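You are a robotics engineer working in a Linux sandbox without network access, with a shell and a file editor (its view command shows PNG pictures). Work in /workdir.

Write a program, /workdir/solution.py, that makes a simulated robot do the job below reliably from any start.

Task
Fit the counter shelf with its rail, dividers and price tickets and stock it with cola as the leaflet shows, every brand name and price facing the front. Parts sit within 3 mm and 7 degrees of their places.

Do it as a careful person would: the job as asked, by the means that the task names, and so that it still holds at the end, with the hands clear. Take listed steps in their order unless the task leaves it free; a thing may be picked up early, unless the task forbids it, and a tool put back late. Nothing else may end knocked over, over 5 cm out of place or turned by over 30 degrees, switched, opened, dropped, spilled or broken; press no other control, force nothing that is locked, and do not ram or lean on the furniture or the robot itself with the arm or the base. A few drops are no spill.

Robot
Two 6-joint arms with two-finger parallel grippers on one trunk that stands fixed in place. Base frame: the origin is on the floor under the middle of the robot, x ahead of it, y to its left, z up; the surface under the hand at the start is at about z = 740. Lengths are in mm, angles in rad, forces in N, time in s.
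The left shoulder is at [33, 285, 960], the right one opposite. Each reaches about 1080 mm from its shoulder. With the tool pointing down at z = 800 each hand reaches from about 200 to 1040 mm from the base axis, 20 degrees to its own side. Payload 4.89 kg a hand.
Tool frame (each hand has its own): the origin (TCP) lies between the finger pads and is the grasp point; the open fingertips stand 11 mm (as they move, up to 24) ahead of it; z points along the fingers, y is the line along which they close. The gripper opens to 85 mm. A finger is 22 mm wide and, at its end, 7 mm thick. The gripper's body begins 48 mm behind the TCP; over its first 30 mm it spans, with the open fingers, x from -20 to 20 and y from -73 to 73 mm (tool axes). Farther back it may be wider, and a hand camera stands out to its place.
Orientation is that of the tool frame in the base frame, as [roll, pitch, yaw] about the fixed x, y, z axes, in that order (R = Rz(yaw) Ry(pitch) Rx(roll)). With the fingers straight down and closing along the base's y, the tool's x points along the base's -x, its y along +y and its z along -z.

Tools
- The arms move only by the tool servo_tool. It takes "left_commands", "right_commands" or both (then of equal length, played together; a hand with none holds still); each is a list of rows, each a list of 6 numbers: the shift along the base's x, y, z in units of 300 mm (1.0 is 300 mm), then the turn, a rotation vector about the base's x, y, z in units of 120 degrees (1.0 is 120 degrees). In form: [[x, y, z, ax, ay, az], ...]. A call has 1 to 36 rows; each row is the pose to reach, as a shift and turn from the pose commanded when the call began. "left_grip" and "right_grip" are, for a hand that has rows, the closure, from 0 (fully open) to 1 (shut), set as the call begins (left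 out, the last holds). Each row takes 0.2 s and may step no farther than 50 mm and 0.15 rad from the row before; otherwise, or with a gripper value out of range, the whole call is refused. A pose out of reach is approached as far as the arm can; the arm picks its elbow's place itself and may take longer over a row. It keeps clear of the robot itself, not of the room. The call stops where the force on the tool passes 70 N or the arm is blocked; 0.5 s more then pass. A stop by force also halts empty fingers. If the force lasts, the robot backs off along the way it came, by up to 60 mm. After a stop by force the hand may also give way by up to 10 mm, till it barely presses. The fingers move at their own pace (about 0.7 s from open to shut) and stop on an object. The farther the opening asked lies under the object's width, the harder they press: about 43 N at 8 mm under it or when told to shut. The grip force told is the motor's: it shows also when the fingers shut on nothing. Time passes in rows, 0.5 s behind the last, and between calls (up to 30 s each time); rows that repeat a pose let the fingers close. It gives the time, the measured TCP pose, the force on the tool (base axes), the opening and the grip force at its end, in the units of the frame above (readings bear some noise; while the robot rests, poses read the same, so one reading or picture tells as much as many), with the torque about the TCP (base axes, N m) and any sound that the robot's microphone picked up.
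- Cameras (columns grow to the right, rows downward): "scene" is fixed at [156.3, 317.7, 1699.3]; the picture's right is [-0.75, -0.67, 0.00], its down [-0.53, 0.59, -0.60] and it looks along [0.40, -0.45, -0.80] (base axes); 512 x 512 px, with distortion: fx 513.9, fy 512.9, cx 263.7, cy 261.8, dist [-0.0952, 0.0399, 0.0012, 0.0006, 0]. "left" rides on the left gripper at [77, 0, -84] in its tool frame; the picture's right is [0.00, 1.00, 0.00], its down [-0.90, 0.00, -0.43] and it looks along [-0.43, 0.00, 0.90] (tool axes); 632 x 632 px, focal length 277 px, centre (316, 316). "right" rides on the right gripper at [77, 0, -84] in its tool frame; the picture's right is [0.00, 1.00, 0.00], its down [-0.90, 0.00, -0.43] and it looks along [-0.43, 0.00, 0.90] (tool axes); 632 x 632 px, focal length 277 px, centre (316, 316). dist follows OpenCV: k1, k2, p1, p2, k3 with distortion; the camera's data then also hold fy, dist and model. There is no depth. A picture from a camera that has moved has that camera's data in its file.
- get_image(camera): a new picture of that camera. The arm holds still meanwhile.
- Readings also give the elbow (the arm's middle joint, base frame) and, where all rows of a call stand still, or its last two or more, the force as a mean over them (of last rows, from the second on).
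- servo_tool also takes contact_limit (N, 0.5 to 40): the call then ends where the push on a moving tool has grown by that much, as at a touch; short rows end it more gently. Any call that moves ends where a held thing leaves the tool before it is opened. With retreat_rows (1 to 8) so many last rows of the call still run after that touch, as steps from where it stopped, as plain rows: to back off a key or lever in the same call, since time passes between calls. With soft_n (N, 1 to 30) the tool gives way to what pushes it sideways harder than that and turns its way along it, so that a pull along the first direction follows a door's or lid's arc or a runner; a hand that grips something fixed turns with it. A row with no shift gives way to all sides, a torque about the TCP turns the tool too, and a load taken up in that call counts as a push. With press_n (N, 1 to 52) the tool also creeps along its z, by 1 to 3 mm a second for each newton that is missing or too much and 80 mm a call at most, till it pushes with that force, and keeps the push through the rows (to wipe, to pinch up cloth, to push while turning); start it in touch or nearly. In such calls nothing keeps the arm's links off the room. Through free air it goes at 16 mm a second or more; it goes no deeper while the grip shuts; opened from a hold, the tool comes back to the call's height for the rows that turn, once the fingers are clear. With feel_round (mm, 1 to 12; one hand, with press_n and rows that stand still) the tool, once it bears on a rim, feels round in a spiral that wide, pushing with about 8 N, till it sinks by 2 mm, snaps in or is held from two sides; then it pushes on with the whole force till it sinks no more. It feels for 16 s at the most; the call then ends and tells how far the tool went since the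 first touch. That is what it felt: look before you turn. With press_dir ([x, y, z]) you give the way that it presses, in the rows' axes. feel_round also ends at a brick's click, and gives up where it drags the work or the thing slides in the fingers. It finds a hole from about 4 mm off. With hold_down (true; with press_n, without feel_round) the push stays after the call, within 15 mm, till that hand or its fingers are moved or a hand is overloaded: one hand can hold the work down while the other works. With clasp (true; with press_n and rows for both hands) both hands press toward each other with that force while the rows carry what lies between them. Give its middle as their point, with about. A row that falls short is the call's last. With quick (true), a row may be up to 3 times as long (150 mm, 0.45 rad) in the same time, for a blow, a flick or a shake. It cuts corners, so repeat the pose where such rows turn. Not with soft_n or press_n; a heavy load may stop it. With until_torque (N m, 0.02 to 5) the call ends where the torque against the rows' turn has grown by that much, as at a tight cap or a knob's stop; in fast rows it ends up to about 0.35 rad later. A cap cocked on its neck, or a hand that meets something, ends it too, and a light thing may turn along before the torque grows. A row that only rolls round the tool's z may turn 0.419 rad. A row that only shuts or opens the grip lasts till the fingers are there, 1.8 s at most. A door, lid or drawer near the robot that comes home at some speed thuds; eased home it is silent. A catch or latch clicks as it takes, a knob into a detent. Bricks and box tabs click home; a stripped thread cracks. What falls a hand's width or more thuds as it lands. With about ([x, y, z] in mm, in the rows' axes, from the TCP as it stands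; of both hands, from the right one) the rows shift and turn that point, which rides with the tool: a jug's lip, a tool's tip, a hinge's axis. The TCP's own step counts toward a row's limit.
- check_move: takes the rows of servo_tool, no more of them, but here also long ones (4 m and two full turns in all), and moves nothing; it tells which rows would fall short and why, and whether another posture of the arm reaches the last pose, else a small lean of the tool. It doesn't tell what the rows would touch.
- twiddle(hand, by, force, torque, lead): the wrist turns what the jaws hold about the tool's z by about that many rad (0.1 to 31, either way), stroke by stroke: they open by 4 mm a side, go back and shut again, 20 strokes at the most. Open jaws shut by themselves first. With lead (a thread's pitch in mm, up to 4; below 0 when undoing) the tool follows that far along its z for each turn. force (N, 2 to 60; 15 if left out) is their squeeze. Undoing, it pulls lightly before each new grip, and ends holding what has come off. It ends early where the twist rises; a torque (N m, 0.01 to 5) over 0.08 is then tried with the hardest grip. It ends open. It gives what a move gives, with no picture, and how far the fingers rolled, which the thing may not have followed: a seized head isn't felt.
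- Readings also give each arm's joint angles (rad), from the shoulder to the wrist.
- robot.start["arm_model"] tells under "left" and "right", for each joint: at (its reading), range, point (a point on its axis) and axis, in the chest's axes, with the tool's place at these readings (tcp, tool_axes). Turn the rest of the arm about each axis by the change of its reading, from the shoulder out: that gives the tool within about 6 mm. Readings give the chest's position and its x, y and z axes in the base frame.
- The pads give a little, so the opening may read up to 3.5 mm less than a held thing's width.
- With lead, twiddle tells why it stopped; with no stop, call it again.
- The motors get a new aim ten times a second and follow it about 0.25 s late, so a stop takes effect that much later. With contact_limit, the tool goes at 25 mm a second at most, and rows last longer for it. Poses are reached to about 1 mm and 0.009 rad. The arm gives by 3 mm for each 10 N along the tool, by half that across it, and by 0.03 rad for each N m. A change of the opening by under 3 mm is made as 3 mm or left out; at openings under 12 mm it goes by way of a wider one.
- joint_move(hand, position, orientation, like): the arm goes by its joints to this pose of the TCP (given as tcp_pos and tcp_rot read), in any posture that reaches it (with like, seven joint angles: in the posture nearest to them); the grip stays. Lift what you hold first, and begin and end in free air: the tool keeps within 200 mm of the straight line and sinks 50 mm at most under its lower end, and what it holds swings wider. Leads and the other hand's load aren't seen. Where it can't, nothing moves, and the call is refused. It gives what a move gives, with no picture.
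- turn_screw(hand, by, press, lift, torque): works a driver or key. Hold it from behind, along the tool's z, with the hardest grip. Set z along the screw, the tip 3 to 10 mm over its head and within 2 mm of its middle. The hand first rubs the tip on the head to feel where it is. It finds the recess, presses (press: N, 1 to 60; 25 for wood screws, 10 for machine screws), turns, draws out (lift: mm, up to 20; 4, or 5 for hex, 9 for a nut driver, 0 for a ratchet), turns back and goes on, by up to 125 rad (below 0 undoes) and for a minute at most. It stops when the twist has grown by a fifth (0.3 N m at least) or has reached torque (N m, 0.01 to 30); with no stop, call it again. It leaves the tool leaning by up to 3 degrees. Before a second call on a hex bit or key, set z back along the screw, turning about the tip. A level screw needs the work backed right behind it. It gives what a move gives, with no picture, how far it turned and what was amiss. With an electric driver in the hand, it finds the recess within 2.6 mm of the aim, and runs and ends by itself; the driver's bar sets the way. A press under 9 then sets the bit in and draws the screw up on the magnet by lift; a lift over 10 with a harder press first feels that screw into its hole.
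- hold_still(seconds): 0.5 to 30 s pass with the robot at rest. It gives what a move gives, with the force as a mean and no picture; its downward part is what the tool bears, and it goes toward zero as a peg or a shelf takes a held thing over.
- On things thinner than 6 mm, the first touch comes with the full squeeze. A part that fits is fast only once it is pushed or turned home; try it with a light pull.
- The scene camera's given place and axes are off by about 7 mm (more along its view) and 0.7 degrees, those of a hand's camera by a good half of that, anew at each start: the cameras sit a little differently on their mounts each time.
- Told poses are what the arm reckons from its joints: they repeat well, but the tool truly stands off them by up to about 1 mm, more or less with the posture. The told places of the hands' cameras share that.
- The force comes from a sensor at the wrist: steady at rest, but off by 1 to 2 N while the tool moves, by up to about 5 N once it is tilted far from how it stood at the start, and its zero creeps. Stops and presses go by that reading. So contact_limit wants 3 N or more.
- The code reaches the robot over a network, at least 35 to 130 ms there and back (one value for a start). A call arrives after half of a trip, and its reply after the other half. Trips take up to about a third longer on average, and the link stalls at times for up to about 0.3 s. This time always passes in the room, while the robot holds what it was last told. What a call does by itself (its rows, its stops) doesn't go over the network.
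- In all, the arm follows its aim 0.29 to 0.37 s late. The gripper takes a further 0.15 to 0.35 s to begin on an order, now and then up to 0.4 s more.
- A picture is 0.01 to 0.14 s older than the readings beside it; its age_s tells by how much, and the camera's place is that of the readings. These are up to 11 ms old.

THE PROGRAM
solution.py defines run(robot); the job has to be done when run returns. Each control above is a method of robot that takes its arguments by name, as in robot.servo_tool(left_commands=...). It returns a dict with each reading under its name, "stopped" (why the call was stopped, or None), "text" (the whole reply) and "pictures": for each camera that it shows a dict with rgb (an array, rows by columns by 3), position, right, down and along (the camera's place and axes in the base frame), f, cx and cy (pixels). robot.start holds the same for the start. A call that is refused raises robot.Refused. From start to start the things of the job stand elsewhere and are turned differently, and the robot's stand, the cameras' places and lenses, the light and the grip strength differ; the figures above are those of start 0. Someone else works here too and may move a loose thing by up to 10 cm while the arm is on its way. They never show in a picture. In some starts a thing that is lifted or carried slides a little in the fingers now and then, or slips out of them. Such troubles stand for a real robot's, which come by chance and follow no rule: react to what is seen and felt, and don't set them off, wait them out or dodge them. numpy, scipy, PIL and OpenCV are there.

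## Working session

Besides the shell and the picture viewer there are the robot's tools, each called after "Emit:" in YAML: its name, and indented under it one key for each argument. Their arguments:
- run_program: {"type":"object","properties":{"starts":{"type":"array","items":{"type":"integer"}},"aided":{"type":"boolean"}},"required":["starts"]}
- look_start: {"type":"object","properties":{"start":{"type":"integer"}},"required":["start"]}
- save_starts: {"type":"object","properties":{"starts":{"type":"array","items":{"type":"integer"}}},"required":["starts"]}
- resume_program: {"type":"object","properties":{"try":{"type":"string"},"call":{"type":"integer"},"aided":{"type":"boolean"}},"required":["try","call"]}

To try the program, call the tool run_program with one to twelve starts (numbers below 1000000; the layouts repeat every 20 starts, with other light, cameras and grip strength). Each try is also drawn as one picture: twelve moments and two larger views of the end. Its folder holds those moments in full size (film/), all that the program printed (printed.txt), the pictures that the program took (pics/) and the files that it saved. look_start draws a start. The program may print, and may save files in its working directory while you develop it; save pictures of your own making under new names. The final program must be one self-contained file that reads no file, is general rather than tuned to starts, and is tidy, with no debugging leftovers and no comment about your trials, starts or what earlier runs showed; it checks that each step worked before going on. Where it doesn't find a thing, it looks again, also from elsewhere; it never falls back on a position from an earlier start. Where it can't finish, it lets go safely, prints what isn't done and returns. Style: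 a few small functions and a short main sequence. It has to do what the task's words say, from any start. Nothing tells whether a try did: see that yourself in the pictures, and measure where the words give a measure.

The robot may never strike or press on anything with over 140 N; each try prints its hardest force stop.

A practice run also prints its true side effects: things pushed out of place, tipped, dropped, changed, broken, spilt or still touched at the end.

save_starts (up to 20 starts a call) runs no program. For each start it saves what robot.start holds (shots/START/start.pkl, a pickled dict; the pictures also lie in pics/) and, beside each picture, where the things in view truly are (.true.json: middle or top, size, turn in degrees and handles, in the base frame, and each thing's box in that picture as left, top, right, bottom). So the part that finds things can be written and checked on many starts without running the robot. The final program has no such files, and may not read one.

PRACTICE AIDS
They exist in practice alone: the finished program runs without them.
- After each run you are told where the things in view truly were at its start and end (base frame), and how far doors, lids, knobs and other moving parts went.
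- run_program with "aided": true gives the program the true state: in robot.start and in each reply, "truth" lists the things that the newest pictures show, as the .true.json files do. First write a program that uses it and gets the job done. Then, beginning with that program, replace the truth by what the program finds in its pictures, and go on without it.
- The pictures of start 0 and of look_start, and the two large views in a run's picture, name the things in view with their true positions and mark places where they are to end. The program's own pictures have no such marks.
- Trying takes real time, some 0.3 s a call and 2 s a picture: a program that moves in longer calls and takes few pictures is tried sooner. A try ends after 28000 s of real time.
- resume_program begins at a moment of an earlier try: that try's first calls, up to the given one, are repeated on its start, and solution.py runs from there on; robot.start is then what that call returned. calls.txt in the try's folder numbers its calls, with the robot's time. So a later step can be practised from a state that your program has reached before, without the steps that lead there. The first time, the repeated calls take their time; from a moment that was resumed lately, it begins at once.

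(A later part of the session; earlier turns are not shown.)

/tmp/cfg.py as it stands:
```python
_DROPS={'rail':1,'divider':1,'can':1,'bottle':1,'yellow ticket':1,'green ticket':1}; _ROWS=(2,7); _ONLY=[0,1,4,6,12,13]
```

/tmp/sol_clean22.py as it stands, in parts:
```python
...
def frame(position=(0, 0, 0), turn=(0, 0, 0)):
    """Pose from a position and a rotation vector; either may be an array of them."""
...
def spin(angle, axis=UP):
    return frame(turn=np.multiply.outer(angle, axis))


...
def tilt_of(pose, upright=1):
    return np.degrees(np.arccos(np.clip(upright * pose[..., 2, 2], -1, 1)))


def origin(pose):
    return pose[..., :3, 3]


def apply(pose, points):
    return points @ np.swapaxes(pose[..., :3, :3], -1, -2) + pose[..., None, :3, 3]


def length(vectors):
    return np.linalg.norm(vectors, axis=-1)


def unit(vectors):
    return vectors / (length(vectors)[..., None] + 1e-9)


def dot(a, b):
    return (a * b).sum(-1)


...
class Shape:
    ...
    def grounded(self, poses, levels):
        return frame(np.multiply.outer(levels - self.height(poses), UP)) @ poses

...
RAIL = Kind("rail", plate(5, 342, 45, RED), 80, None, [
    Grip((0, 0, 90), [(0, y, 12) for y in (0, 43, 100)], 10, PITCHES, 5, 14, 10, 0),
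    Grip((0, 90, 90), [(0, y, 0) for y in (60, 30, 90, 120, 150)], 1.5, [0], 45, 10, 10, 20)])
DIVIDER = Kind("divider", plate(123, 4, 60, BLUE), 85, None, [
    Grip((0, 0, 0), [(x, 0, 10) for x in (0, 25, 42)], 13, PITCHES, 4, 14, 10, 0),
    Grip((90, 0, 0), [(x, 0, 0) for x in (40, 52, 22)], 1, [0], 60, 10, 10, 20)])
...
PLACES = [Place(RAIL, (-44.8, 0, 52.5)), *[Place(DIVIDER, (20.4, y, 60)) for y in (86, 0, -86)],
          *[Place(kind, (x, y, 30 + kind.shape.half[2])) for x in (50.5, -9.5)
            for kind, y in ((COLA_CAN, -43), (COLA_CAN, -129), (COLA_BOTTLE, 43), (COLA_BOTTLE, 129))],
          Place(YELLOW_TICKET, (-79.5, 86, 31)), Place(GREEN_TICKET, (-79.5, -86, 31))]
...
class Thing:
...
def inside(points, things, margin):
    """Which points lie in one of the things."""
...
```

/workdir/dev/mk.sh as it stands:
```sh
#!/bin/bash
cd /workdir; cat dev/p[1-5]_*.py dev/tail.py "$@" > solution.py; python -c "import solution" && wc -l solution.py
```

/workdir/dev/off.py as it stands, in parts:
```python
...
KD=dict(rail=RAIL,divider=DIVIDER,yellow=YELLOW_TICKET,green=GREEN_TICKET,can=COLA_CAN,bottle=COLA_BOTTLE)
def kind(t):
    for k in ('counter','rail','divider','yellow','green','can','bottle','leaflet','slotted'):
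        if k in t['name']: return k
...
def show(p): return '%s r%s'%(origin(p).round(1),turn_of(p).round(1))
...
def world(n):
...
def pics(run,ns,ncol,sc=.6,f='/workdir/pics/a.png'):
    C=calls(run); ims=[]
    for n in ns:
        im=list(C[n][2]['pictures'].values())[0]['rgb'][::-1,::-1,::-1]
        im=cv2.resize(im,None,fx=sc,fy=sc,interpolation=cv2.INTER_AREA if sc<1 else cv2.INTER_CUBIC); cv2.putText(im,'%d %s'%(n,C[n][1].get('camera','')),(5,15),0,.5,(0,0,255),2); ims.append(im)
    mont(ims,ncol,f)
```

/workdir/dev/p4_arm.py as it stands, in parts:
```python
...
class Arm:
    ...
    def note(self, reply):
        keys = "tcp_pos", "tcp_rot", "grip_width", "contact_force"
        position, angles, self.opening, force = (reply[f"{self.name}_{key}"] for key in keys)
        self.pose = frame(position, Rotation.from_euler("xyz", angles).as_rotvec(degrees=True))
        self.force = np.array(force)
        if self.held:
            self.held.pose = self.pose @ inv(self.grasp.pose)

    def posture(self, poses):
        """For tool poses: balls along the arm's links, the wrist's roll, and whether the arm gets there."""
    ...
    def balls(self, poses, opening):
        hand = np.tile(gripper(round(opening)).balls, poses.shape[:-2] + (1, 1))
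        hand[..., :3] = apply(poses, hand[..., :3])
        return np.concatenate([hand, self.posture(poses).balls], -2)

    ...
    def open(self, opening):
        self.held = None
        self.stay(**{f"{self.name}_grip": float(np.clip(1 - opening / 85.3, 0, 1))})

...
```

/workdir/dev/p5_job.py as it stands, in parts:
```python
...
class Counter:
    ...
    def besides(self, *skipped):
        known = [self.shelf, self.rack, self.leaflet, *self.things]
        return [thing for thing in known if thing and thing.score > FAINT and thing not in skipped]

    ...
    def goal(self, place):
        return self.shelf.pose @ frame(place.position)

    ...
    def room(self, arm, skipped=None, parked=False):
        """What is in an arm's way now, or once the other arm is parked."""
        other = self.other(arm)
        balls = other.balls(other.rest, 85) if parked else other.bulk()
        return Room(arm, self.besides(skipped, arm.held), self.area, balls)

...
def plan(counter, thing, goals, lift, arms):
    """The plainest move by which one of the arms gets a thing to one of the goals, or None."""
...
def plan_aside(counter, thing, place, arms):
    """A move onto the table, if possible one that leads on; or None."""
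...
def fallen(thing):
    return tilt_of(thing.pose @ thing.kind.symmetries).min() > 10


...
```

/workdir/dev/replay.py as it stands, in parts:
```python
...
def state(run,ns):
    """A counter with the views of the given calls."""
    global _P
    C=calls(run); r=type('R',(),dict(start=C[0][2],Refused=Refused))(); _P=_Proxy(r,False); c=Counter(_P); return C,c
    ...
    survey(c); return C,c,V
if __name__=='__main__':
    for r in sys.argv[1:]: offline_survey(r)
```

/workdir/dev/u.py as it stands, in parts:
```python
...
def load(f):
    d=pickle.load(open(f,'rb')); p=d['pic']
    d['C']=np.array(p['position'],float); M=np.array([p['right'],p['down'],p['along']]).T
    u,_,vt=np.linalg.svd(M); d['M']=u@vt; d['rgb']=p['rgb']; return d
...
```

```bash
cd /workdir; cat > dev/t57.py <<'E'
exec(open("/workdir/dev/off.py").read())
R=np.random.default_rng(int(sys.argv[1])); K=KD[sys.argv[2]]
for it in range(int(sys.argv[3])):
    lay=int(R.integers(20)); c=world(lay)
    c.things=[t for t in c.things if t.kind not in (RAIL,DIVIDER)]
    for p in PLACES[:4]: c.things.append(Thing(p.kind.shape,c.goal(p),p.kind))
    th=[t for t in c.things if t.kind is K][int(R.integers(4))]; pl=[p for p in PLACES if p.kind is K][int(R.integers(4))]; home=origin(th.pose).copy()
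    while True:
        th.pose=th.shape.grounded(frame(home+R.normal(size=3)*90)@spin(R.uniform(0,360))@spin(90,Y)@spin(R.uniform(0,360)),0)
        if c.room(c.arms[0],th).tree.query(apply(th.pose,th.kind.load))[0].min()>2 and not inside(apply(th.pose,th.kind.load),c.besides(th),1).any() and origin(th.pose)[0]>450: break
    t=time.time(); d=plan(c,th,c.goal(pl)[None],th.kind.lift,c.arms); out=['direct' if d else 'nodirect']; p0=show(th.pose)
    for a in c.arms: a.tried=np.zeros((0,3))
    for step in range(4):
        if not fallen(th) and plan(c,th,c.goal(pl)[None],th.kind.lift,c.arms): out.append('IN'); break
        m=plan_aside(c,th,pl,c.arms)
        if not m: out.append('NONE'); break
        th.pose=m.goal; out.append('aside%.0f'%tilt_of(th.pose))
    print(lay,p0,out,'%.0fs'%(time.time()-t),flush=True)
E
(timeout 400 python -u dev/t57.py 0 bottle 25 > /tmp/a0.txt 2>&1 & timeout 400 python -u dev/t57.py 1 bottle 25 > /tmp/a1.txt 2>&1; wait); cat /tmp/a0.txt /tmp/a1.txt | cut -c1-170
```

```text
17 [773.6 375.4 767.1] r[-101.6   70.9 -123.7] ['nodirect', 'aside0', 'IN'] 14s
5 [ 706.2 -143.3  767.1] r[ 84.2 -33.7 -20.8] ['nodirect', 'aside0', 'IN'] 21s
19 [812.5 345.5 767.1] r[-93.8  48.   92.2] ['direct', 'aside0', 'IN'] 28s
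18 [939.  214.3 767. ] r[  86.2   66.7 -100.5] ['direct', 'aside0', 'IN'] 8s
11 [952.6 271.9 767.1] r[ -15.4 -109.2  103.1] ['nodirect', 'aside90', 'aside0', 'IN'] 14s
14 [784.6  -3.7 767. ] r[-113.9   32.9 -116.9] ['nodirect', 'aside0', 'IN'] 13s
8 [459.3 261.8 767. ] r[30.5 84.8  9.8] ['direct', 'aside0', 'IN'] 11s
15 [1028.6  267.1  767.1] r[-83.4  46.8 -58.9] ['nodirect', 'aside90', 'aside0', 'IN'] 18s
5 [618.9 273.2 767.1] r[ 46.8  92.2 -87.1] ['direct', 'aside0', 'IN'] 9s
7 [524.4 329.2 767.1] r[-59.   71.4  41. ] ['direct', 'aside0', 'IN'] 13s
0 [988.5 107.9 767.1] r[-59.8  75.6 -62.5] ['nodirect', 'aside90', 'aside0', 'IN'] 37s
9 [669.  228.7 767.1] r[ -1.6  90.2 -13.1] ['direct', 'aside0', 'IN'] 6s
8 [586.  248.2 767. ] r[ 86.2 -25.7  -1.3] ['nodirect', 'aside0', 'IN'] 13s
15 [601.4 567.9 767. ] r[-50.6  74.9  15.9] ['direct', 'aside0', 'IN'] 7s
5 [715.   80.1 767.1] r[-77.4  46.6  15.1] ['direct', 'aside0', 'IN'] 10s
16 [556.8 285.5 767. ] r[ 114.9   16.6 -113.3] ['direct', 'aside0', 'IN'] 16s
2 [793.8 243.5 767.1] r[-80.6 -48.4 -50.2] ['nodirect', 'aside0', 'IN'] 10s
14 [794.7 330.  767.1] r[-33.  -95.1  78.8] ['nodirect', 'aside0', 'IN'] 9s
18 [470.8 422.7 767. ] r[-15.6  89.7  25.5] ['direct', 'aside0', 'IN'] 13s
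6 [581.3 256.8 767.1] r[ 85.2  41.1 -53.5] ['direct', 'aside0', 'IN'] 13s
5 [600.8 343.7 767.1] r[-91.  -43.8  80. ] ['direct', 'aside0', 'IN'] 23s
10 [466.4 327.5 767.1] r[  91.6   82.3 -122.8] ['direct', 'aside0', 'IN'] 20s
15 [512.4 375.6 767.1] r[-81.3  38.7  -7.7] ['direct', 'aside0', 'IN'] 11s
2 [467.8 223.3 767.1] r[101.2  -9.3 -81.9] ['direct', 'aside0', 'IN'] 19s
19 [854.  375.  767.1] r[-94.7   8.  -55.7] ['direct', 'aside0', 'IN'] 11s
9 [886.5 135.6 767. ] r[ 54.  -83.1  73.5] ['nodirect', 'aside90', 'aside0', 'IN'] 89s
19 [791.2 255.6 767.1] r[-51.9 -99.4 106.7] ['direct', 'aside0', 'IN'] 6s
7 [661.8 201.4 767.1] r[ 60.7  68.3 -29.9] ['direct', 'aside0', 'IN'] 16s
18 [785.4 329.9 767. ] r[ 92.    3.7 -36.6] ['nodirect', 'aside0', 'IN'] 9s
11 [963.8 246.  767. ] r[-90.    1.5   5.9] ['direct', 'aside0', 'IN'] 17s
0 [558.1 103.2 767. ] r[ 56.  -72.7  34. ] ['nodirect', 'aside0', 'IN'] 16s
4 [943.8 203.2 767.1] r[89.7  8.9  9.6] ['nodirect', 'aside0', 'IN'] 29s
16 [965.  320.8 767.1] r[-23.7 -89.4  39.6] ['nodirect', 'aside0', 'IN'] 10s
11 [602.2 212.6 767.1] r[ 24.  -86.8  -3.4] ['direct', 'aside0', 'IN'] 9s
3 [897.4  14.9 767. ] r[-102.3    1.9  -84.1] ['nodirect', 'aside90', 'aside0', 'IN'] 23s
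0 [675.1 223.8 767.1] r[-14.  -90.8 -34.4] ['direct', 'aside0', 'IN'] 28s
5 [ 699.2 -117.9  767. ] r[ 85.6  33.6 -35.8] ['direct', 'aside0', 'IN'] 22s
14 [810.4  36.2 767.1] r[-70.  -69.8 -72.6] ['direct', 'aside0', 'IN'] 11s
16 [658.7 316.5 767.1] r[ -82.7   77.9 -109.3] ['nodirect', 'aside0', 'IN'] 11s
8 [452.8 312.4 767.1] r[ 91.4  -8.1 -33.9] ['direct', 'aside0', 'IN'] 7s
8 [458.8 365.6 767.1] r[ 83.9 -38.3 -38.2] ['direct', 'aside0', 'IN'] 9s
12 [459.7 358.9 767. ] r[-56.4 -75.1 -49.9] ['direct', 'aside0', 'IN'] 32s
9 [506.2 236.8 767.1] r[-44.7 -91.7 -83.2] ['direct', 'aside0', 'IN'] 8s
0 [678.8 329.  767.1] r[-29.4  97.5  82.7] ['direct', 'aside0', 'IN'] 22s
16 [774.8 341.2 767.1] r[45.  81.8 46.1] ['nodirect', 'aside90', 'aside0', 'IN'] 15s
```

```bash
cd /workdir; echo "_DROPS={'divider':1,'can':2,'bottle':2,'yellow ticket':1,'green ticket':1}; _ROWS=(2,7); _ONLY=[0,1,4,5,6,7,12,13]" > /tmp/cfg.py; dev/mk.sh dev/x_drop.py /tmp/cfg.py; cat dev/lg.sh dev/lg2.sh dev/lg3.sh
```

```text
1648 solution.py
#!/bin/bash
# brief view of the logs of a run number
for r in /workdir/runs/$1_start*; do echo "== $(basename $r): $(grep '^\[.*\] PUT' $r/log.txt | sed 's/.*PUT \(...\).*\[\(.*\)\]/\1\2/' | tr '\n' ' ')"; grep -E 'TROUBLE|stopped|ASIDE|EXAMINE|False|None|Error|END|STILL|SURVEYED' $r/log.txt | sed -E 's/SURVEYED.*\] ([0-9]+ things)/SURVEYED \1/; s/(9\.0, )+9\.0/9../' | cut -c1-170; done
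#!/bin/bash
# digest of one run: events, and the measures of things that are tilted or faint
awk '/DROP|TROUBLE|stopped|ASIDE|EXAMINE|PLAN|PUT|taken|Error|END/ {print; next} /measure/ { if ($0 !~ /tilt 0\.[0-9]\/0$/ || /False/) print }' /workdir/runs/$1/log.txt | sed -E 's/^\[([0-9]+) [0-9]+s ([0-9]+)s\]/\1 \2s/; s/\[ +/[/g; s/ +/ /g; s/\. / /g; s/\.\]/]/g' | cut -c1-${2:-170}
#!/bin/bash
# events after the n-th drop: RUN name count width
./lg2.sh $1 400 | sed -E 's/^([0-9]+) [0-9]+s/\1/; s/\[[0-9., ]+\] (lead|[0-9]+ ERR)/\1/; s/stopped: .*//; s/ support .*//' | awk -v k="DROP $2" 'index($0,k){f=1} f' | grep -v -E '^[0-9]+ *$' | uniq | head -$3 | cut -c1-${4:-150}
```

Emit:
run_program:
  starts: [54,55,56,57,58,59]
  aided: true

```text
start 54: the program ran to its end; ended at 3236 s after 1417 calls; force stops 2, the hardest at 202 N; side effects: none; picture: runs/024_start54/film.png
truly, at the start (base frame, mm): front rail middle [419.0, -41.0, 770.0], turned -92.0 degrees; shelf divider middle [386.0, 52.0, 778.0], turned -92.0 degrees; shelf divider middle [381.0, -132.0, 778.0], turned -92.0 degrees; shelf divider middle [351.0, 61.0, 778.0], turned -92.0 degrees; yellow price ticket middle [343.0, -179.0, 773.0], turned -92.0 degrees; green price ticket middle [346.0, -84.0, 773.0], turned -92.0 degrees; small cola bottle middle [648.0, 187.0, 838.0], turned -89.0 degrees; small cola bottle middle [752.0, 40.0, 838.0], turned -120.0 degrees; small cola bottle middle [532.0, 222.0, 838.0], turned -125.0 degrees; small cola bottle middle [663.0, 305.0, 838.0], turned 88.0 degrees; slim cola can middle [466.0, -396.0, 807.0], turned 73.0 degrees; slim cola can middle [629.0, -365.0, 807.0], turned -67.0 degrees; slim cola can middle [448.0, -516.0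, 807.0], turned -62.0 degrees; slim cola can middle [774.0, -346.0, 807.0], turned -111.0 degrees; counter shelf middle [577.0, -100.0, 790.0], turned -90.0 degrees; slotted block middle [383.0, -40.0, 750.0], turned -92.0 degrees
truly, at the end (base frame, mm): front rail middle [618.0, -108.0, 792.0], turned -119.0 degrees; shelf divider middle [717.0, -64.0, 800.0], turned 151.0 degrees; shelf divider middle [505.0, -43.0, 778.0], turned -132.0 degrees; shelf divider middle [810.0, 128.0, 742.0], turned -176.0 degrees; yellow price ticket middle [629.0, -16.0, 771.0], turned -119.0 degrees; green price ticket middle [571.0, 165.0, 742.0], turned -77.0 degrees; small cola bottle middle [473.0, 305.0, 838.0], turned -3.0 degrees; small cola bottle middle [721.0, -116.0, 868.0], turned -120.0 degrees; small cola bottle middle [763.0, -40.0, 868.0], turned -116.0 degrees; small cola bottle middle [663.0, 305.0, 838.0], turned 88.0 degrees; slim cola can middle [466.0, -396.0, 807.0], turned 73.0 degrees; slim cola can middle [680.0, -191.0, 837.0], turned -120.0 degrees; slim cola can middle [448.0, -516.0, 807.0], turned -62.0 degrees; slim cola can middle [639.0, -268.0, 837.0], turned -118.0 degrees
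Looking again: the divider slipped out.
Looking again: the can slipped out.
Looking again: the can slipped out.
Looking again: the can is not where it was put.
Looking again: the bottle slipped out.
Looking again: the left arm did not get there (out of reach).
Looking again: the left arm has no way back.
Looking again: the left arm has no way back.
Looking again: the bottle slipped out.
Looking again: the yellow ticket slipped out.
Looking again: the green ticket slipped out.
Looking again: the green ticket does not go down.
Looking again: the fingers met something at the green ticket.
Looking again: the fingers met something at the green ticket.
Looking again: the fingers met something at the green ticket.
Looking again: the fingers met something at the green ticket.
Not done: divider at (20.4, 0), divider at (20.4, -86), can at (-9.5, -43), can at (-9.5, -129), bottle at (-9.5, 43), bottle at (-9.5, 129), green ticket at (-79.5, -86)

start 55: the program ran to its end; ended at 2627 s after 1158 calls; force stops 0; side effects: none; picture: runs/024_start55/film.png
truly, at the start (base frame, mm): front rail middle [486.0, 94.0, 770.0], turned -82.0 degrees; shelf divider middle [438.0, 180.0, 778.0], turned -82.0 degrees; shelf divider middle [463.0, -2.0, 778.0], turned -82.0 degrees; shelf divider middle [401.0, 183.0, 778.0], turned -82.0 degrees; yellow price ticket middle [434.0, -54.0, 773.0], turned -82.0 degrees; green price ticket middle [421.0, 40.0, 773.0], turned -82.0 degrees; small cola bottle middle [795.0, 134.0, 838.0], turned -90.0 degrees; small cola bottle middle [777.0, 310.0, 838.0], turned 52.0 degrees; small cola bottle middle [659.0, 502.0, 838.0], turned 95.0 degrees; small cola bottle middle [440.0, 421.0, 838.0], turned 81.0 degrees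; slim cola can middle [752.0, -188.0, 807.0], turned -17.0 degrees; slim cola can middle [453.0, -352.0, 807.0], turned 178.0 degrees; slim cola can middle [637.0, -195.0, 807.0], turned -82.0 degrees; slim cola can middle [777.0, -78.0, 807.0], turned 51.0 degrees; counter shelf middle [627.0, 50.0, 790.0], turned -90.0 degrees; slotted block middle [451.0, 89.0, 750.0], turned -82.0 degrees
truly, at the end (base frame, mm): front rail middle [582.0, 50.0, 792.0], turned -90.0 degrees; shelf divider middle [649.0, 136.0, 800.0], turned -180.0 degrees; shelf divider middle [463.0, -2.0, 778.0], turned -82.0 degrees; shelf divider middle [401.0, 184.0, 778.0], turned -82.0 degrees; yellow price ticket middle [548.0, 135.0, 771.0], turned -90.0 degrees; green price ticket middle [548.0, -37.0, 771.0], turned -90.0 degrees; small cola bottle middle [677.0, 93.0, 868.0], turned -91.0 degrees; small cola bottle middle [677.0, 179.0, 868.0], turned -89.0 degrees; small cola bottle middle [440.0, 421.0, 838.0], turned 81.0 degrees; slim cola can middle [815.0, -258.0, 767.0], turned 40.0 degrees; slim cola can middle [453.0, -352.0, 807.0], turned 178.0 degrees; slim cola can middle [677.0, -79.0, 837.0], turned -87.0 degrees; slim cola can middle [678.0, 7.0, 837.0], turned -89.0 degrees
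Looking again: the divider slipped out.
Looking again: the can slipped out.
Looking again: the can slipped out.
Looking again: the can does not go down.
Looking again: the bottle slipped out.
Looking again: the bottle is not where it was put.
Looking again: the bottle slipped out.
Looking again: the bottle slipped out.
Looking again: a yellow ticket has moved.
Looking again: the yellow ticket slipped out.
Looking again: the green ticket slipped out.
Looking again: no green ticket is where it can be gripped.
Not done: divider at (20.4, 0), divider at (20.4, -86), can at (-9.5, -43), can at (-9.5, -129), bottle at (-9.5, 43), bottle at (-9.5, 129)

start 56: the program ran to its end; ended at 3476 s after 1387 calls; force stops 0; side effects: none; picture: runs/024_start56/film.png
truly, at the start (base frame, mm): front rail middle [594.0, -15.0, 770.0], turned -87.0 degrees; shelf divider middle [554.0, 75.0, 778.0], turned -87.0 degrees; shelf divider middle [563.0, -109.0, 778.0], turned -87.0 degrees; shelf divider middle [517.0, 81.0, 778.0], turned -87.0 degrees; yellow price ticket middle [530.0, -158.0, 773.0], turned -87.0 degrees; green price ticket middle [525.0, -63.0, 773.0], turned -87.0 degrees; small cola bottle middle [583.0, 259.0, 838.0], turned -107.0 degrees; small cola bottle middle [689.0, 242.0, 838.0], turned 58.0 degrees; small cola bottle middle [941.0, 206.0, 838.0], turned 178.0 degrees; small cola bottle middle [797.0, 408.0, 838.0], turned 17.0 degrees; slim cola can middle [653.0, -281.0, 807.0], turned -96.0 degrees; slim cola can middle [843.0, -296.0, 807.0], turned -17.0 degrees; slim cola can middle [720.0, -371.0, 807.0], turned 118.0 degrees; slim cola can middle [580.0, -375.0, 807.0], turned 76.0 degrees; slotted block middle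 [558.0, -17.0, 750.0], turned -87.0 degrees; counter shelf middle [727.0, 0.0, 790.0], turned -90.0 degrees
truly, at the end (base frame, mm): front rail middle [682.0, 1.0, 792.0], turned -90.0 degrees; shelf divider middle [748.0, 86.0, 800.0], turned 0.0 degrees; shelf divider middle [563.0, -109.0, 778.0], turned -87.0 degrees; shelf divider middle [512.0, 84.0, 778.0], turned -87.0 degrees; yellow price ticket middle [648.0, 85.0, 771.0], turned -90.0 degrees; green price ticket middle [648.0, -86.0, 771.0], turned -90.0 degrees; small cola bottle middle [583.0, 259.0, 838.0], turned -107.0 degrees; small cola bottle middle [777.0, 42.0, 868.0], turned -88.0 degrees; small cola bottle middle [777.0, 128.0, 868.0], turned -88.0 degrees; small cola bottle middle [797.0, 408.0, 838.0], turned 17.0 degrees; slim cola can middle [653.0, -281.0, 807.0], turned -96.0 degrees; slim cola can middle [940.0, -290.0, 767.0], turned -86.0 degrees; slim cola can middle [720.0, -371.0, 807.0], turned 118.0 degrees; slim cola can middle [580.0, -375.0, 807.0], turned 76.0 degrees
Looking again: the divider slipped out.
Looking again: the can slipped out.
Looking again: there is no way to the can.
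Looking again: there is no way to the can.
Looking again: there is no way to the can.
Looking again: there is no way to the can.
Looking again: there is no way to the can.
Looking again: there is no way to the can.
Looking again: there is no way to the can.
Looking again: there is no way to the can.
Looking again: there is no way to the can.
Looking again: there is no way to the can.
Looking again: there is no way to the can.
Looking again: there is no way to the can.
Looking again: there is no way to the can.
Looking again: a yellow ticket has moved.
Looking again: the bottle slipped out.
Looking again: the yellow ticket slipped out.
Looking again: the green ticket slipped out.
Not done: divider at (20.4, 0), divider at (20.4, -86), can at (50.5, -43), can at (50.5, -129), can at (-9.5, -43), can at (-9.5, -129), bottle at (-9.5, 43), bottle at (-9.5, 129)

start 57: the program ran to its end; ended at 3402 s after 1397 calls; force stops 0; side effects: cs bottle was dropped, not set down; cs can was dropped, not set down; cs can was dropped, not set down; picture: runs/024_start57/film.png
truly, at the start (base frame, mm): front rail middle [538.0, -119.0, 770.0], turned -90.0 degrees; shelf divider middle [502.0, -27.0, 778.0], turned -90.0 degrees; shelf divider middle [502.0, -211.0, 778.0], turned -90.0 degrees; shelf divider middle [466.0, -19.0, 778.0], turned -90.0 degrees; yellow price ticket middle [467.0, -259.0, 773.0], turned -90.0 degrees; green price ticket middle [466.0, -164.0, 773.0], turned -90.0 degrees; small cola bottle middle [716.0, 366.0, 838.0], turned -33.0 degrees; small cola bottle middle [902.0, 162.0, 838.0], turned 75.0 degrees; small cola bottle middle [506.0, 166.0, 838.0], turned -8.0 degrees; small cola bottle middle [709.0, 240.0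, 838.0], turned -106.0 degrees; slim cola can middle [840.0, -121.0, 807.0], turned -39.0 degrees; slim cola can middle [771.0, -406.0, 807.0], turned 62.0 degrees; slim cola can middle [639.0, -440.0, 807.0], turned 19.0 degrees; slim cola can middle [517.0, -474.0, 807.0], turned 81.0 degrees; counter shelf middle [677.0, -100.0, 790.0], turned -90.0 degrees; slotted block middle [502.0, -119.0, 750.0], turned -90.0 degrees
truly, at the end (base frame, mm): front rail middle [632.0, -100.0, 792.0], turned -90.0 degrees; shelf divider middle [698.0, -14.0, 800.0], turned -180.0 degrees; shelf divider middle [502.0, -211.0, 778.0], turned -89.0 degrees; shelf divider middle [459.0, -20.0, 778.0], turned -89.0 degrees; yellow price ticket middle [598.0, -14.0, 771.0], turned -90.0 degrees; green price ticket middle [598.0, -186.0, 771.0], turned -90.0 degrees; small cola bottle middle [736.0, 371.0, 838.0], turned -37.0 degrees; small cola bottle middle [729.0, -56.0, 868.0], turned -88.0 degrees; small cola bottle middle [506.0, 166.0, 838.0], turned -8.0 degrees; small cola bottle middle [728.0, 30.0, 868.0], turned -90.0 degrees; slim cola can middle [612.0, 366.0, 807.0], turned 120.0 degrees; slim cola can middle [728.0, -142.0, 837.0], turned -89.0 degrees; slim cola can middle [727.0, -229.0, 837.0], turned -90.0 degrees; slim cola can middle [515.0, -474.0, 807.0], turned 81.0 degrees
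Looking again: the rail slipped out.
Looking again: the divider slipped out.
Looking again: the can slipped out.
Looking again: the can is not where it was put.
Looking again: the can slipped out.
Looking again: the can slipped out.
Looking again: the bottle slipped out.
Looking again: the bottle slipped out.
Looking again: the yellow ticket slipped out.
Looking again: the yellow ticket has moved.
Looking again: the yellow ticket slipped out.
Looking again: the green ticket slipped out.
Looking again: the green ticket slipped out.
Not done: divider at (20.4, 0), divider at (20.4, -86), can at (-9.5, -43), can at (-9.5, -129), bottle at (-9.5, 43), bottle at (-9.5, 129)

start 58: the program ran to its end; ended at 2662 s after 1098 calls; force stops 0; side effects: cs bottle was dropped, not set down; cs can was dropped, not set down; cs bottle was dropped, not set down; picture: runs/024_start58/film.png
truly, at the start (base frame, mm): front rail middle [527.0, 2.0, 770.0], turned -89.0 degrees; shelf divider middle [490.0, 94.0, 778.0], turned -89.0 degrees; shelf divider middle [492.0, -90.0, 778.0], turned -89.0 degrees; shelf divider middle [454.0, 101.0, 778.0], turned -89.0 degrees; yellow price ticket middle [457.0, -139.0, 773.0], turned -89.0 degrees; green price ticket middle [456.0, -44.0, 773.0], turned -89.0 degrees; small cola bottle middle [843.0, 330.0, 838.0], turned 62.0 degrees; small cola bottle middle [550.0, 290.0, 838.0], turned 65.0 degrees; small cola bottle middle [843.0, 210.0, 838.0], turned 155.0 degrees; small cola bottle middle [665.0, 431.0, 838.0], turned -157.0 degrees; slim cola can middle [853.0, -112.0, 807.0], turned 49.0 degrees; slim cola can middle [616.0, -258.0, 807.0], turned 127.0 degrees; slim cola can middle [571.0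, -362.0, 807.0], turned -66.0 degrees; slim cola can middle [824.0, -238.0, 807.0], turned 17.0 degrees; slotted block middle [491.0, 2.0, 750.0], turned -89.0 degrees; counter shelf middle [677.0, 0.0, 790.0], turned -90.0 degrees
truly, at the end (base frame, mm): front rail middle [632.0, 1.0, 792.0], turned -90.0 degrees; shelf divider middle [559.0, 81.0, 753.0], turned -90.0 degrees; shelf divider middle [492.0, -90.0, 778.0], turned -89.0 degrees; shelf divider middle [698.0, 86.0, 800.0], turned 0.0 degrees; yellow price ticket middle [598.0, 86.0, 771.0], turned -90.0 degrees; green price ticket middle [598.0, -86.0, 771.0], turned -90.0 degrees; small cola bottle middle [727.0, 130.0, 868.0], turned -90.0 degrees; small cola bottle middle [726.0, 43.0, 868.0], turned -90.0 degrees; small cola bottle middle [500.0, 411.0, 838.0], turned 55.0 degrees; small cola bottle middle [665.0, 431.0, 838.0], turned -157.0 degrees; slim cola can middle [728.0, -44.0, 837.0], turned -88.0 degrees; slim cola can middle [728.0, -128.0, 837.0], turned -88.0 degrees; slim cola can middle [571.0, -362.0, 807.0], turned -66.0 degrees; slim cola can middle [784.0, -322.0, 807.0], turned 121.0 degrees
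Looking again: the divider slipped out.
Looking again: the can slipped out.
Looking again: the can does not go down.
Looking again: the can slipped out.
Looking again: the can slipped out.
Looking again: the bottle slipped out.
Looking again: the bottle slipped out.
Looking again: the yellow ticket slipped out.
Looking again: the green ticket slipped out.
Not done: divider at (20.4, 0), divider at (20.4, -86), can at (-9.5, -43), can at (-9.5, -129), bottle at (-9.5, 43), bottle at (-9.5, 129)

start 59: the program ran to its end; ended at 3117 s after 1306 calls; force stops 0; side effects: none; picture: runs/024_start59/film.png
truly, at the start (base frame, mm): front rail middle [448.0, 49.0, 770.0], turned -89.0 degrees; shelf divider middle [410.0, 140.0, 778.0], turned -89.0 degrees; shelf divider middle [414.0, -44.0, 778.0], turned -89.0 degrees; shelf divider middle [374.0, 147.0, 778.0], turned -89.0 degrees; yellow price ticket middle [379.0, -93.0, 773.0], turned -89.0 degrees; green price ticket middle [377.0, 2.0, 773.0], turned -89.0 degrees; small cola bottle middle [649.0, 350.0, 838.0], turned -94.0 degrees; small cola bottle middle [623.0, 526.0, 838.0], turned 83.0 degrees; small cola bottle middle [772.0, 236.0, 838.0], turned -90.0 degrees; small cola bottle middle [499.0, 402.0, 838.0], turned -46.0 degrees; slim cola can middle [406.0, -264.0, 807.0], turned -102.0 degrees; slim cola can middle [559.0, -334.0, 807.0], turned 87.0 degrees; slim cola can middle [455.0, -185.0, 807.0], turned -75.0 degrees; slim cola can middle [424.0, -375.0, 807.0], turned -110.0 degrees; counter shelf middle [577.0, 50.0, 790.0], turned -90.0 degrees; leaflet middle [878.0, -41.0, 873.0], turned -81.0 degrees
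truly, at the end (base frame, mm): front rail middle [532.0, 51.0, 792.0], turned -90.0 degrees; shelf divider middle [598.0, 136.0, 800.0], turned 0.0 degrees; shelf divider middle [408.0, -48.0, 778.0], turned -89.0 degrees; shelf divider middle [372.0, 146.0, 778.0], turned -89.0 degrees; yellow price ticket middle [498.0, 136.0, 771.0], turned -90.0 degrees; green price ticket middle [472.0, 421.0, 742.0], turned -89.0 degrees; small cola bottle middle [627.0, 94.0, 868.0], turned -89.0 degrees; small cola bottle middle [623.0, 526.0, 838.0], turned 83.0 degrees; small cola bottle middle [424.0, 526.0, 838.0], turned 109.0 degrees; small cola bottle middle [628.0, 179.0, 868.0], turned -90.0 degrees; slim cola can middle [406.0, -264.0, 807.0], turned -102.0 degrees; slim cola can middle [627.0, -79.0, 837.0], turned -90.0 degrees; slim cola can middle [628.0, 7.0, 837.0], turned -90.0 degrees; slim cola can middle [424.0, -375.0, 807.0], turned -110.0 degrees
Looking again: the divider slipped out.
Looking again: the can slipped out.
Looking again: the can slipped out.
Looking again: the bottle slipped out.
Looking again: the bottle slipped out.
Looking again: the bottle is not where it was put.
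Looking again: the yellow ticket slipped out.
Looking again: the green ticket slipped out.
Looking again: the fingers met something at the green ticket.
Looking again: no green ticket is where it can be gripped.
Looking again: the fingers missed the green ticket.
Looking again: the green ticket slipped out.
Looking again: the green ticket slipped out.
Not done: divider at (20.4, 0), divider at (20.4, -86), can at (-9.5, -43), can at (-9.5, -129), bottle at (-9.5, 43), bottle at (-9.5, 129), green ticket at (-79.5, -86)
```

```bash
cd /workdir; cd dev; ./lg3.sh 024_start54 bottle 30 170; grep -n "stopped" ../runs/024_start54/log.txt | cut -c1-200 | head -20
```

```text
425 DROP bottle [647.4 186.7 891.6] r[0 0.1 0.1]
427 TROUBLE the bottle slipped out
471 measure bottle 0.47 [787.9 218.7 767 ] r[-121.7 37 -127.2] lead 18 14 ERR [-1.1 0.7 0 ] yaw 90.2 tilt 90.0/91
471 EXAMINE bottle
484 measure bottle 0.45 [788.4 217.7 767.1] r[-121.6 36.6 -127 ] lead 4 3 ERR [-0.6 -0.3 0.1] yaw 90.5 tilt 90.0/91
484 PLAN bottle [788.4 217.7 767.1] r[-121.6 36.6 -127 ] ('left', 'tilts 27 64', 53.0, '[413.5 224.7 838 ] r[-0 -0 -120]')
484 PLAN bottle [413.5 224.7 838 ] r[-0 -0 -120] ('left', 'tilts 0 0', 30.0, '[627.7 29.8 868 ] r[0 0 0.1]')
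492 taken [789.3 217.9 767.1] r[-121.6 36.7 -127.1] 0.45 50.7 ERR [1.3 0.9 0.1] yaw 90.4 tilt 90.0/91
499 measure bottle 0.28 [401.8 225.1 881.8] r[0.2 -0 -120.2] lead 2 2 ERR [-0.2 1.1 1.8] yaw -2.2 tilt 0.2/1
504 TROUBLE the left arm did not get there (out of reach)
509 TROUBLE the left arm did not get there (stopped in row 1 (left hand): the force on the tool passed its limit at 202 N (the readings are from after the stop); the comm
510 TROUBLE the left arm did not get there (stopped in row 1 (left hand): the force on the tool passed its limit at 85 N (the readings are from after the stop); the comma
517 TROUBLE the left arm did not get there (out of reach)
518 TROUBLE the left arm did not get there (out of reach)
529 TROUBLE the left arm has no way back
541 TROUBLE the left arm did not get there (out of reach)
543 TROUBLE the left arm did not get there (out of reach)
545 TROUBLE the left arm did not get there (out of reach)
547 TROUBLE the left arm did not get there (out of reach)
548 TROUBLE the left arm has no way back
550 TROUBLE the left arm did not get there (out of reach)
551 TROUBLE the left arm did not get there (out of reach)
553 TROUBLE the left arm did not get there (out of reach)
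555 TROUBLE the left arm did not get there (out of reach)
557 TROUBLE the left arm did not get there (out of reach)
559 TROUBLE the left arm did not get there (out of reach)
561 TROUBLE the left arm did not get there (out of reach)
564 TROUBLE the left arm did not get there (out of reach)
566 TROUBLE the left arm did not get there (out of reach)
611 measure bottle False [531.7 222.4 838 ] r[-0 0 -37.9] 14 ERR [75.7 -97.6 73 ] yaw 99.1 tilt 0.0/91
171:[509 1190s 1487s]   stopped: stopped in row 1 (left hand): the force on the tool passed its limit at 202 N (the readings are from after the stop); th
172:[509 1190s 1487s] TROUBLE the left arm did not get there (stopped in row 1 (left hand): the force on the tool passed its limit at 202 N (the readings are from after the stop); the commanded pose i
173:[510 1192s 1489s]   stopped: stopped in row 1 (left hand): the force on the tool passed its limit at 85 N (the readings are from after the stop); the
174:[510 1192s 1489s] TROUBLE the left arm did not get there (stopped in row 1 (left hand): the force on the tool passed its limit at 85 N (the readings are from after the stop); the commanded pose is
175:[512 1194s 1490s]   stopped: stopped in row 3 (left hand): the arm was blocked; the commanded pose is now the measured one
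176:[515 1197s 1493s]   stopped: stopped in row 4 (left hand): the arm was blocked (arm near the robot's body); the commanded pose is now the measured on
```

```bash
cd /workdir; cat dev/t24.py; python dev/t24.py 024_start54 497 520 | cut -c1-420
```

```text
exec(open("/workdir/dev/replay.py").read().split("if __name__")[0])
run=sys.argv[1]; C,c=state(run,None)
for i in range(int(sys.argv[2]),min(len(C),int(sys.argv[3])+1)):
    name,kw,rep=C[i]
    if name=='get_image': print(i,name,kw); continue
    for a in c.arms:
        if a.name+'_commands' in kw:
            r=np.array(kw[a.name+'_commands'][-1]); a.note(rep)
            print(i,a.name,len(kw[a.name+'_commands']),(r[:3]*300).round(1),(r[3:]*120).round(1),{k:round(v,2) for k,v in kw.items() if 'comm' not in k},'->',show(a.pose@inv(DOWN)),a.opening,a.force,np.round(rep[a.name+'_joint angles'],2) if len(sys.argv)>4 else '',(rep['stopped'] or '')[:60])
if len(sys.argv)>4: print(rep['text'][:900])
497 right 16 [-131.4  439.3  -66.4] [ 19.6 -25.6  73.2] {} -> [ 338.5  -11.2 1063.7] r[ 19.4 -25.4  73.1] 84.7 [-0.5  0.6  1.1]  
498 get_image {'camera': 'right'}
499 get_image {'camera': 'left'}
500 left 2 [11.9 -0.2  0. ] [ 0. -0. -0.] {} -> [405.8 219.8 875.1] r[ 16.7 -64.   26.5] 50.7 [-3.   1.1  0.5]  
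501 left 10 [  0.    0.  -27.7] [ 0. -0.  0.] {'contact_limit': 6} -> [405.7 219.5 847.5] r[ 16.7 -63.8  26.5] 50.7 [-2.4  1.   0.7]  
502 left 7 [  0.    0.  -18.9] [-0. -0.  0.] {'contact_limit': 6} -> [405.  219.6 833.1] r[ 16.7 -63.8  26.4] 50.7 [-2.7  1.5  0.6]  stopped in row 7 (left hand): the force on the tool changed 
503 left 3 [0. 0. 0.] [ 0. -0.  0.] {'left_grip': 0.24} -> [404.9 219.7 833.2] r[ 16.8 -63.8  26.5] 65.2 [-2.6  1.7  3.9]  
504 left 9 [-55.2 -31.5  29.4] [-0.  0.  0.] {} -> [357.5 192.5 858.7] r[ 16.7 -63.8  26.5] 65.2 [-2.1  1.8  4. ]  
505 right 16 [ 131.4 -439.3   66.4] [-19.6  25.6 -73.2] {} -> [ 469.8 -451.  1129.5] r[ 0.1  0.3 -0.1] 84.7 [-0.2  0.2  0. ]  
506 right 3 [0. 0. 0.] [ 0. -0.  0.] {'right_grip': 0.0} -> [ 469.9 -450.6 1129.4] r[0.  0.3 0. ] 84.7 [-0.3  0.8  0.3]  
507 left 3 [0. 0. 0.] [-0.  0.  0.] {'left_grip': 0.0} -> [357.3 192.4 858.8] r[ 16.7 -63.8  26.5] 85.1 [-2.4  1.2  3.6]  
508 left 6 [-23.6 -13.5  12.6] [0. 0. 0.] {'contact_limit': 10} -> [361.6 192.  854. ] r[ 19.2 -62.2  27.5] 82.8 [ 19.6 -13.9 -22.9]  stopped in row 3 (left hand): the force on the tool changed 
509 left 6 [  0.   0. 166.] [-0. -0.  0.] {} -> [527.4 198.7 804.2] r[ 12.1 -83.6  69.2] 76.0 [ 38.7 -25.  -52.2]  stopped in row 1 (left hand): the force on the tool passed i
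510 left 8 [-165.8   -6.7   49.8] [ 16.4  32.5 -28.2] {} -> [546.8 207.5 804. ] r[  8.2 -90.6  77.6] 75.6 [ 46.5 -10.1   3. ]  stopped in row 1 (left hand): the force on the tool passed i
511 left 13 [-11.8 -15.9   2.7] [-0.  0. -0.] {'contact_limit': 10} -> [553.8 210.1 802.7] r[  8.6 -90.1  78.5] 73.2 [ 3.6 -0.7 -6.6]  stopped in row 1 (left hand): the force on the tool changed 
512 left 15 [ -7.  -22.6   1.3] [ 0. -0.  0.] {'contact_limit': 10} -> [554.7 210.2 800.9] r[  6.3 -91.1  80.2] 73.2 [ 6.5 -1.8 -9.2]  stopped in row 3 (left hand): the arm was blocked; the comma
513 left 9 [-27.9  -2.7   3.1] [ 1.9  2.2 -0.8] {'contact_limit': 10} -> [555.8 210.3 801.8] r[  5.4 -90.8  81.1] 73.5 [-0.8  1.7  0. ]  stopped in row 2 (left hand): the force on the tool changed 
514 left 3 [-9.  -2.8 22.2] [ 2.8  2.6 -0.7] {'contact_limit': 10} -> [555.8 211.3 801.1] r[  5.5 -90.5  81.1] 73.5 [-0.4  1.1  1.2]  stopped in row 2 (left hand): the force on the tool changed 
515 left 4 [-10.6   1.3   9.7] [ 2.9  5.1 -0.4] {'contact_limit': 10} -> [552.7 213.4 804.9] r[  6.9 -89.3  80.1] 73.5 [-2.5  2.   2.2]  stopped in row 4 (left hand): the arm was blocked (arm near 
516 left 3 [ -5.9  -5.9 -20.9] [ 2.5  0.5 -0.6] {'contact_limit': 10} -> [552.1 211.5 796.8] r[  6.5 -87.7  80.5] 73.5 [-2.7  2.   2.6]  stopped in row 3 (left hand): the force on the tool changed 
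517 left 10 [-5.3 16.   7.2] [ 3.6 -0.4 -0.3] {'contact_limit': 10} -> [551.8 212.6 796.9] r[  6.6 -88.3  80.1] 73.5 [-2.9  2.1  3.3]  
518 left 6 [15.  -5.1  7.1] [ 3.1 -0.2 -0.2] {'contact_limit': 10} -> [551.8 212.6 796.9] r[  6.6 -88.2  80.1] 73.5 [-2.6  1.9  3. ]  
519 left 10 [-11.8 -15.7   3.6] [-0. -0.  0.] {'contact_limit': 10} -> [540.1 196.5 800. ] r[  6.8 -88.4  80. ] 73.5 [-2.1  2.2  3.3]  
520 left 10 [-11.8 -15.7   3.6] [0. 0. 0.] {'contact_limit': 10} -> [528.6 180.8 804.6] r[  6.8 -88.4  80. ] 73.5 [-2.5  1.8  2.7]  
```

```bash
cd /workdir; cat > dev/t58.py <<'E'
exec(open("/workdir/dev/replay.py").read().split("if __name__")[0])
run=sys.argv[1]; C,c=state(run,None)
def inner(s,poses):
    x, y, z = (poses[..., :3, k] for k in range(3))
    wrist = origin(poses) - 242 * z; out = wrist - s.base
    radius = length(out[..., :2]).clip(135)
    heading = np.arctan2(out[..., 1], out[..., 0]) + s.side * np.arcsin(134 / radius)
    across = np.stack([-np.sin(heading), np.cos(heading), 0 * heading], -1)
    ahead = unit(np.cross(z, across)); span = out - 100 * ahead + 134 * s.side * across
    P=s.posture(poses)
    return dict(wrist=wrist.round(),radius=radius.round(),head=np.degrees(heading).round(),stretch=length(span).round(),zacr=dot(z,across).round(2),h2u=length(P.balls[..., -6:, :3] - (origin(poses) - 70 * z)[..., None, :]).min(-1).round(),roll=P.roll.round(),ok=P.reached)
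if __name__=='__main__':
  for i in range(int(sys.argv[2]),int(sys.argv[3])+1):
    name,kw,rep=C[i]
    for a in c.arms:
        if a.name+'_commands' in kw:
            a.note(rep); print(i,a.name,np.round(rep[a.name+'_joint angles'],2),np.round(rep[a.name+'_elbow']),*inner(a,a.pose).items())
            if 'reach' in rep['text'] or rep['stopped']: print('    ',rep['text'][:330].replace('\n',' '))
E
python dev/t58.py 024_start54 492 511 | sed 's/np.float64//g; s/array//g' | cut -c1-380
```

```text
492 left [ 0.05  1.11  0.    0.75  1.39  1.47 -0.31] [ 440.  393. 1149.] ('wrist', ([896., 241., 990.])) ('radius', (855.0)) ('head', (-3.0)) ('stretch', (760.0)) ('zacr', (-0.1)) ('h2u', (529.0)) ('roll', (18.0)) ('ok', np.True_)
493 left [ 0.05  1.04  0.    0.44  1.    1.47 -0.31] [ 425.  393. 1176.] ('wrist', ([ 896.,  241., 1169.])) ('radius', (855.0)) ('head', (-3.0)) ('stretch', (798.0)) ('zacr', (-0.1)) ('h2u', (478.0)) ('roll', (18.0)) ('ok', np.True_)
494 left [0.56 0.43 0.   1.59 2.06 1.98 0.67] [ 208.  320. 1346.] ('wrist', ([ 524.,  -27., 1177.])) ('radius', (644.0)) ('head', (-32.0)) ('stretch', (572.0)) ('zacr', (0.4)) ('h2u', (558.0)) ('roll', (-38.0)) ('ok', np.True_)
495 left [0.73 0.25 0.   2.57 3.42 2.61 0.9 ] [ 133.  345. 1372.] ('wrist', ([ 202.,  112., 1057.])) ('radius', (339.0)) ('head', (-42.0)) ('stretch', (233.0)) ('zacr', (0.86)) ('h2u', (375.0)) ('roll', (-52.0)) ('ok', np.True_)
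496 left [0.73 0.6  0.   2.57 3.77 2.61 0.9 ] [ 233.  255. 1311.] ('wrist', ([203., 112., 976.])) ('radius', (340.0)) ('head', (-42.0)) ('stretch', (233.0)) ('zacr', (0.86)) ('h2u', (362.0)) ('roll', (-51.0)) ('ok', np.True_)
497 right [ 0.51 -0.24  0.    2.17  2.31  1.21 -0.72] [ -32. -464. 1373.] ('wrist', ([ 307., -127., 1274.])) ('radius', (383.0)) ('head', (29.0)) ('stretch', (384.0)) ('zacr', (0.35)) ('h2u', (450.0)) ('roll', (-42.0)) ('ok', np.True_)
500 left [0.71 0.61 0.   2.55 3.79 2.6  0.86] [ 240.  256. 1309.] ('wrist', ([214., 111., 976.])) ('radius', (345.0)) ('head', (-41.0)) ('stretch', (242.0)) ('zacr', (0.86)) ('h2u', (368.0)) ('roll', (-49.0)) ('ok', np.True_)
501 left [0.71 0.72 0.   2.53 3.89 2.6  0.86] [ 269.  232. 1279.] ('wrist', ([214., 111., 949.])) ('radius', (346.0)) ('head', (-41.0)) ('stretch', (248.0)) ('zacr', (0.85)) ('h2u', (366.0)) ('roll', (-49.0)) ('ok', np.True_)
502 left [0.71 0.78 0.   2.52 3.93 2.6  0.87] [ 282.  220. 1262.] ('wrist', ([214., 111., 934.])) ('radius', (345.0)) ('head', (-41.0)) ('stretch', (252.0)) ('zacr', (0.85)) ('h2u', (364.0)) ('roll', (-49.0)) ('ok', np.True_)
     clock: 1174.8 left_tcp_pos: [405.0, 219.6, 833.1] left_tcp_rot: [-3.134, 1.14, -2.618] left_contact_force: [-2.7, 1.5, 0.6] left_torque: [-0.35, 0.3, -0.26] left_grip_width: 50.7 left_grasp_force: 33.5 left_joint angles: [0.71, 0.78, 0.0, 2.52, 3.932, 2.597, 0.866] left_elbow: [281.9, 220.1, 1262.0] right_tcp_pos: [338.9, -11.1,
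503 left [0.71 0.78 0.   2.52 3.93 2.6  0.86] [ 282.  220. 1262.] ('wrist', ([214., 111., 934.])) ('radius', (345.0)) ('head', (-41.0)) ('stretch', (252.0)) ('zacr', (0.86)) ('h2u', (364.0)) ('roll', (-50.0)) ('ok', np.True_)
504 left [0.87 0.58 0.   2.56 3.52 2.68 1.16] [ 204.  237. 1315.] ('wrist', ([166.,  84., 960.])) ('radius', (352.0)) ('head', (-50.0)) ('stretch', (236.0)) ('zacr', (0.89)) ('h2u', (369.0)) ('roll', (-67.0)) ('ok', np.True_)
     clock: 1179.0 left_tcp_pos: [357.5, 192.5, 858.7] left_tcp_rot: [-3.133, 1.14, -2.616] left_contact_force: [-2.1, 1.8, 4.0] left_torque: [-0.37, 0.35, -0.26] left_grip_width: 65.2 left_grasp_force: 0.0 left_joint angles: [0.874, 0.581, 0.0, 2.562, 3.515, 2.677, 1.162] left_elbow: [204.0, 237.0, 1315.0] left hand out of reach, ap
505 right [-0.41 -0.24  0.    1.81  1.57  1.57 -0.41] [ -31. -373. 1373.] ('wrist', ([ 471., -451., 1371.])) ('radius', (412.0)) ('head', (-23.0)) ('stretch', (504.0)) ('zacr', (-0.0)) ('h2u', (435.0)) ('roll', (-23.0)) ('ok', np.True_)
506 right [-0.4  -0.24  0.    1.82  1.57  1.57 -0.4 ] [ -31. -373. 1373.] ('wrist', ([ 471., -451., 1371.])) ('radius', (412.0)) ('head', (-23.0)) ('stretch', (504.0)) ('zacr', (-0.0)) ('h2u', (435.0)) ('roll', (-23.0)) ('ok', np.True_)
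507 left [0.87 0.58 0.   2.56 3.51 2.68 1.16] [ 204.  237. 1315.] ('wrist', ([166.,  84., 960.])) ('radius', (352.0)) ('head', (-50.0)) ('stretch', (236.0)) ('zacr', (0.89)) ('h2u', (369.0)) ('roll', (-67.0)) ('ok', np.True_)
508 left [0.87 0.55 0.   2.54 3.36 2.67 1.23] [ 198.  247. 1323.] ('wrist', ([178.,  75., 959.])) ('radius', (365.0)) ('head', (-50.0)) ('stretch', (245.0)) ('zacr', (0.89)) ('h2u', (380.0)) ('roll', (-71.0)) ('ok', np.True_)
     clock: 1187.7 left_tcp_pos: [361.6, 192.0, 854.0] left_tcp_rot: [3.079, 1.122, -2.643] left_contact_force: [19.6, -13.9, -22.9] left_torque: [-0.11, -1.28, 0.88] left_grip_width: 82.8 left_grasp_force: 0.0 left_joint angles: [0.866, 0.548, 0.0, 2.536, 3.358, 2.674, 1.234] left_elbow: [198.0, 247.1, 1323.0] left hand out of reach
509 left [0.64 0.93 0.   2.06 3.27 2.93 1.88] [ 329.  211. 1214.] ('wrist', ([375.,  17., 854.])) ('radius', (512.0)) ('head', (-37.0)) ('stretch', (419.0)) ('zacr', (0.98)) ('h2u', (449.0)) ('roll', (-108.0)) ('ok', np.False_)
     clock: 1190.3 left_tcp_pos: [527.4, 198.7, 804.2] left_tcp_rot: [-1.932, 0.955, -0.997] left_contact_force: [38.7, -25.0, -52.2] left_torque: [-0.14, -6.48, 2.92] left_grip_width: 76.0 left_grasp_force: 0.0 left_joint angles: [0.639, 0.93, 0.0, 2.065, 3.267, 2.927, 1.876] left_elbow: [328.9, 210.9, 1214.0] left hand out of reach
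510 left [0.61 0.96 0.   2.   3.18 3.   2.11] [ 342.  214. 1202.] ('wrist', ([404.,  15., 837.])) ('radius', (531.0)) ('head', (-35.0)) ('stretch', (440.0)) ('zacr', (0.99)) ('h2u', (450.0)) ('roll', (-121.0)) ('ok', np.False_)
     clock: 1191.6 left_tcp_pos: [546.8, 207.5, 804.0] left_tcp_rot: [-1.77, 0.812, -0.786] left_contact_force: [46.5, -10.1, 3.0] left_torque: [-0.42, -0.72, 2.71] left_grip_width: 75.6 left_grasp_force: 0.0 left_joint angles: [0.611, 0.965, 0.0, 2.005, 3.182, 3.002, 2.107] left_elbow: [342.2, 214.0, 1202.2] right_tcp_pos: [469.2, -
511 left [0.6  0.96 0.   2.   3.14 2.99 2.13] [ 343.  218. 1204.] ('wrist', ([413.,  16., 838.])) ('radius', (536.0)) ('head', (-34.0)) ('stretch', (444.0)) ('zacr', (0.99)) ('h2u', (454.0)) ('roll', (-122.0)) ('ok', np.False_)
     clock: 1192.6 left_tcp_pos: [553.8, 210.1, 802.7] left_tcp_rot: [-1.784, 0.808, -0.784] left_contact_force: [3.6, -0.7, -6.6] left_torque: [-0.01, -0.79, 0.19] left_grip_width: 73.2 left_grasp_force: 0.0 left_joint angles: [0.6, 0.958, 0.0, 1.995, 3.143, 2.991, 2.131] left_elbow: [343.2, 217.8, 1204.2] right_tcp_pos: [469.5, -45
```

```bash
cd /workdir; python - <<'E'
exec(open("/workdir/dev/off.py").read())
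pics('024_start54',[498,499],2,.9)
s=pickle.load(open('shots/0/start.pkl','rb'))
print(s['arm_model']['left'])
E
```

```text
{'at': [0.19827, 0.14382, 0.0, 1.65806, 1.80275, 1.56992, 0.19914], 'range': [[-2.96706, 2.96706], [-1.65806, 1.95477], [0.0, 0.0], [0.03491, 2.86234], [-1.15192, 4.76475], [-2.96706, 2.96706], [-3.05433, 3.05433]], 'point': [[60.0, 420.0, 0.0], [32.8, 284.7, 0.0], [32.8, 284.7, 0.0], [118.3, 401.1, 420.6], [492.4, 326.0, 330.8], [467.4, 201.4, 330.8], [565.5, 181.6, 230.9]], 'axis': [[0.0, 0.0, -1.0], [0.197, 0.9804, 0.0], [0.0, 0.0, 0.0], [0.197, 0.9804, 0.0], [-0.197, -0.9804, 0.0], [0.9804, -0.197, 0.0009], [-0.0007, 0.001, 1.0]], 'slides': [False, False, False, False, False, False, False], 'tcp': [565.6, 181.5, 88.9], 'tool_axes': [[-1.0, -0.0009, -0.0007], [-0.0009, 1.0, -0.001], [0.0007, -0.001, -1.0]]}
```

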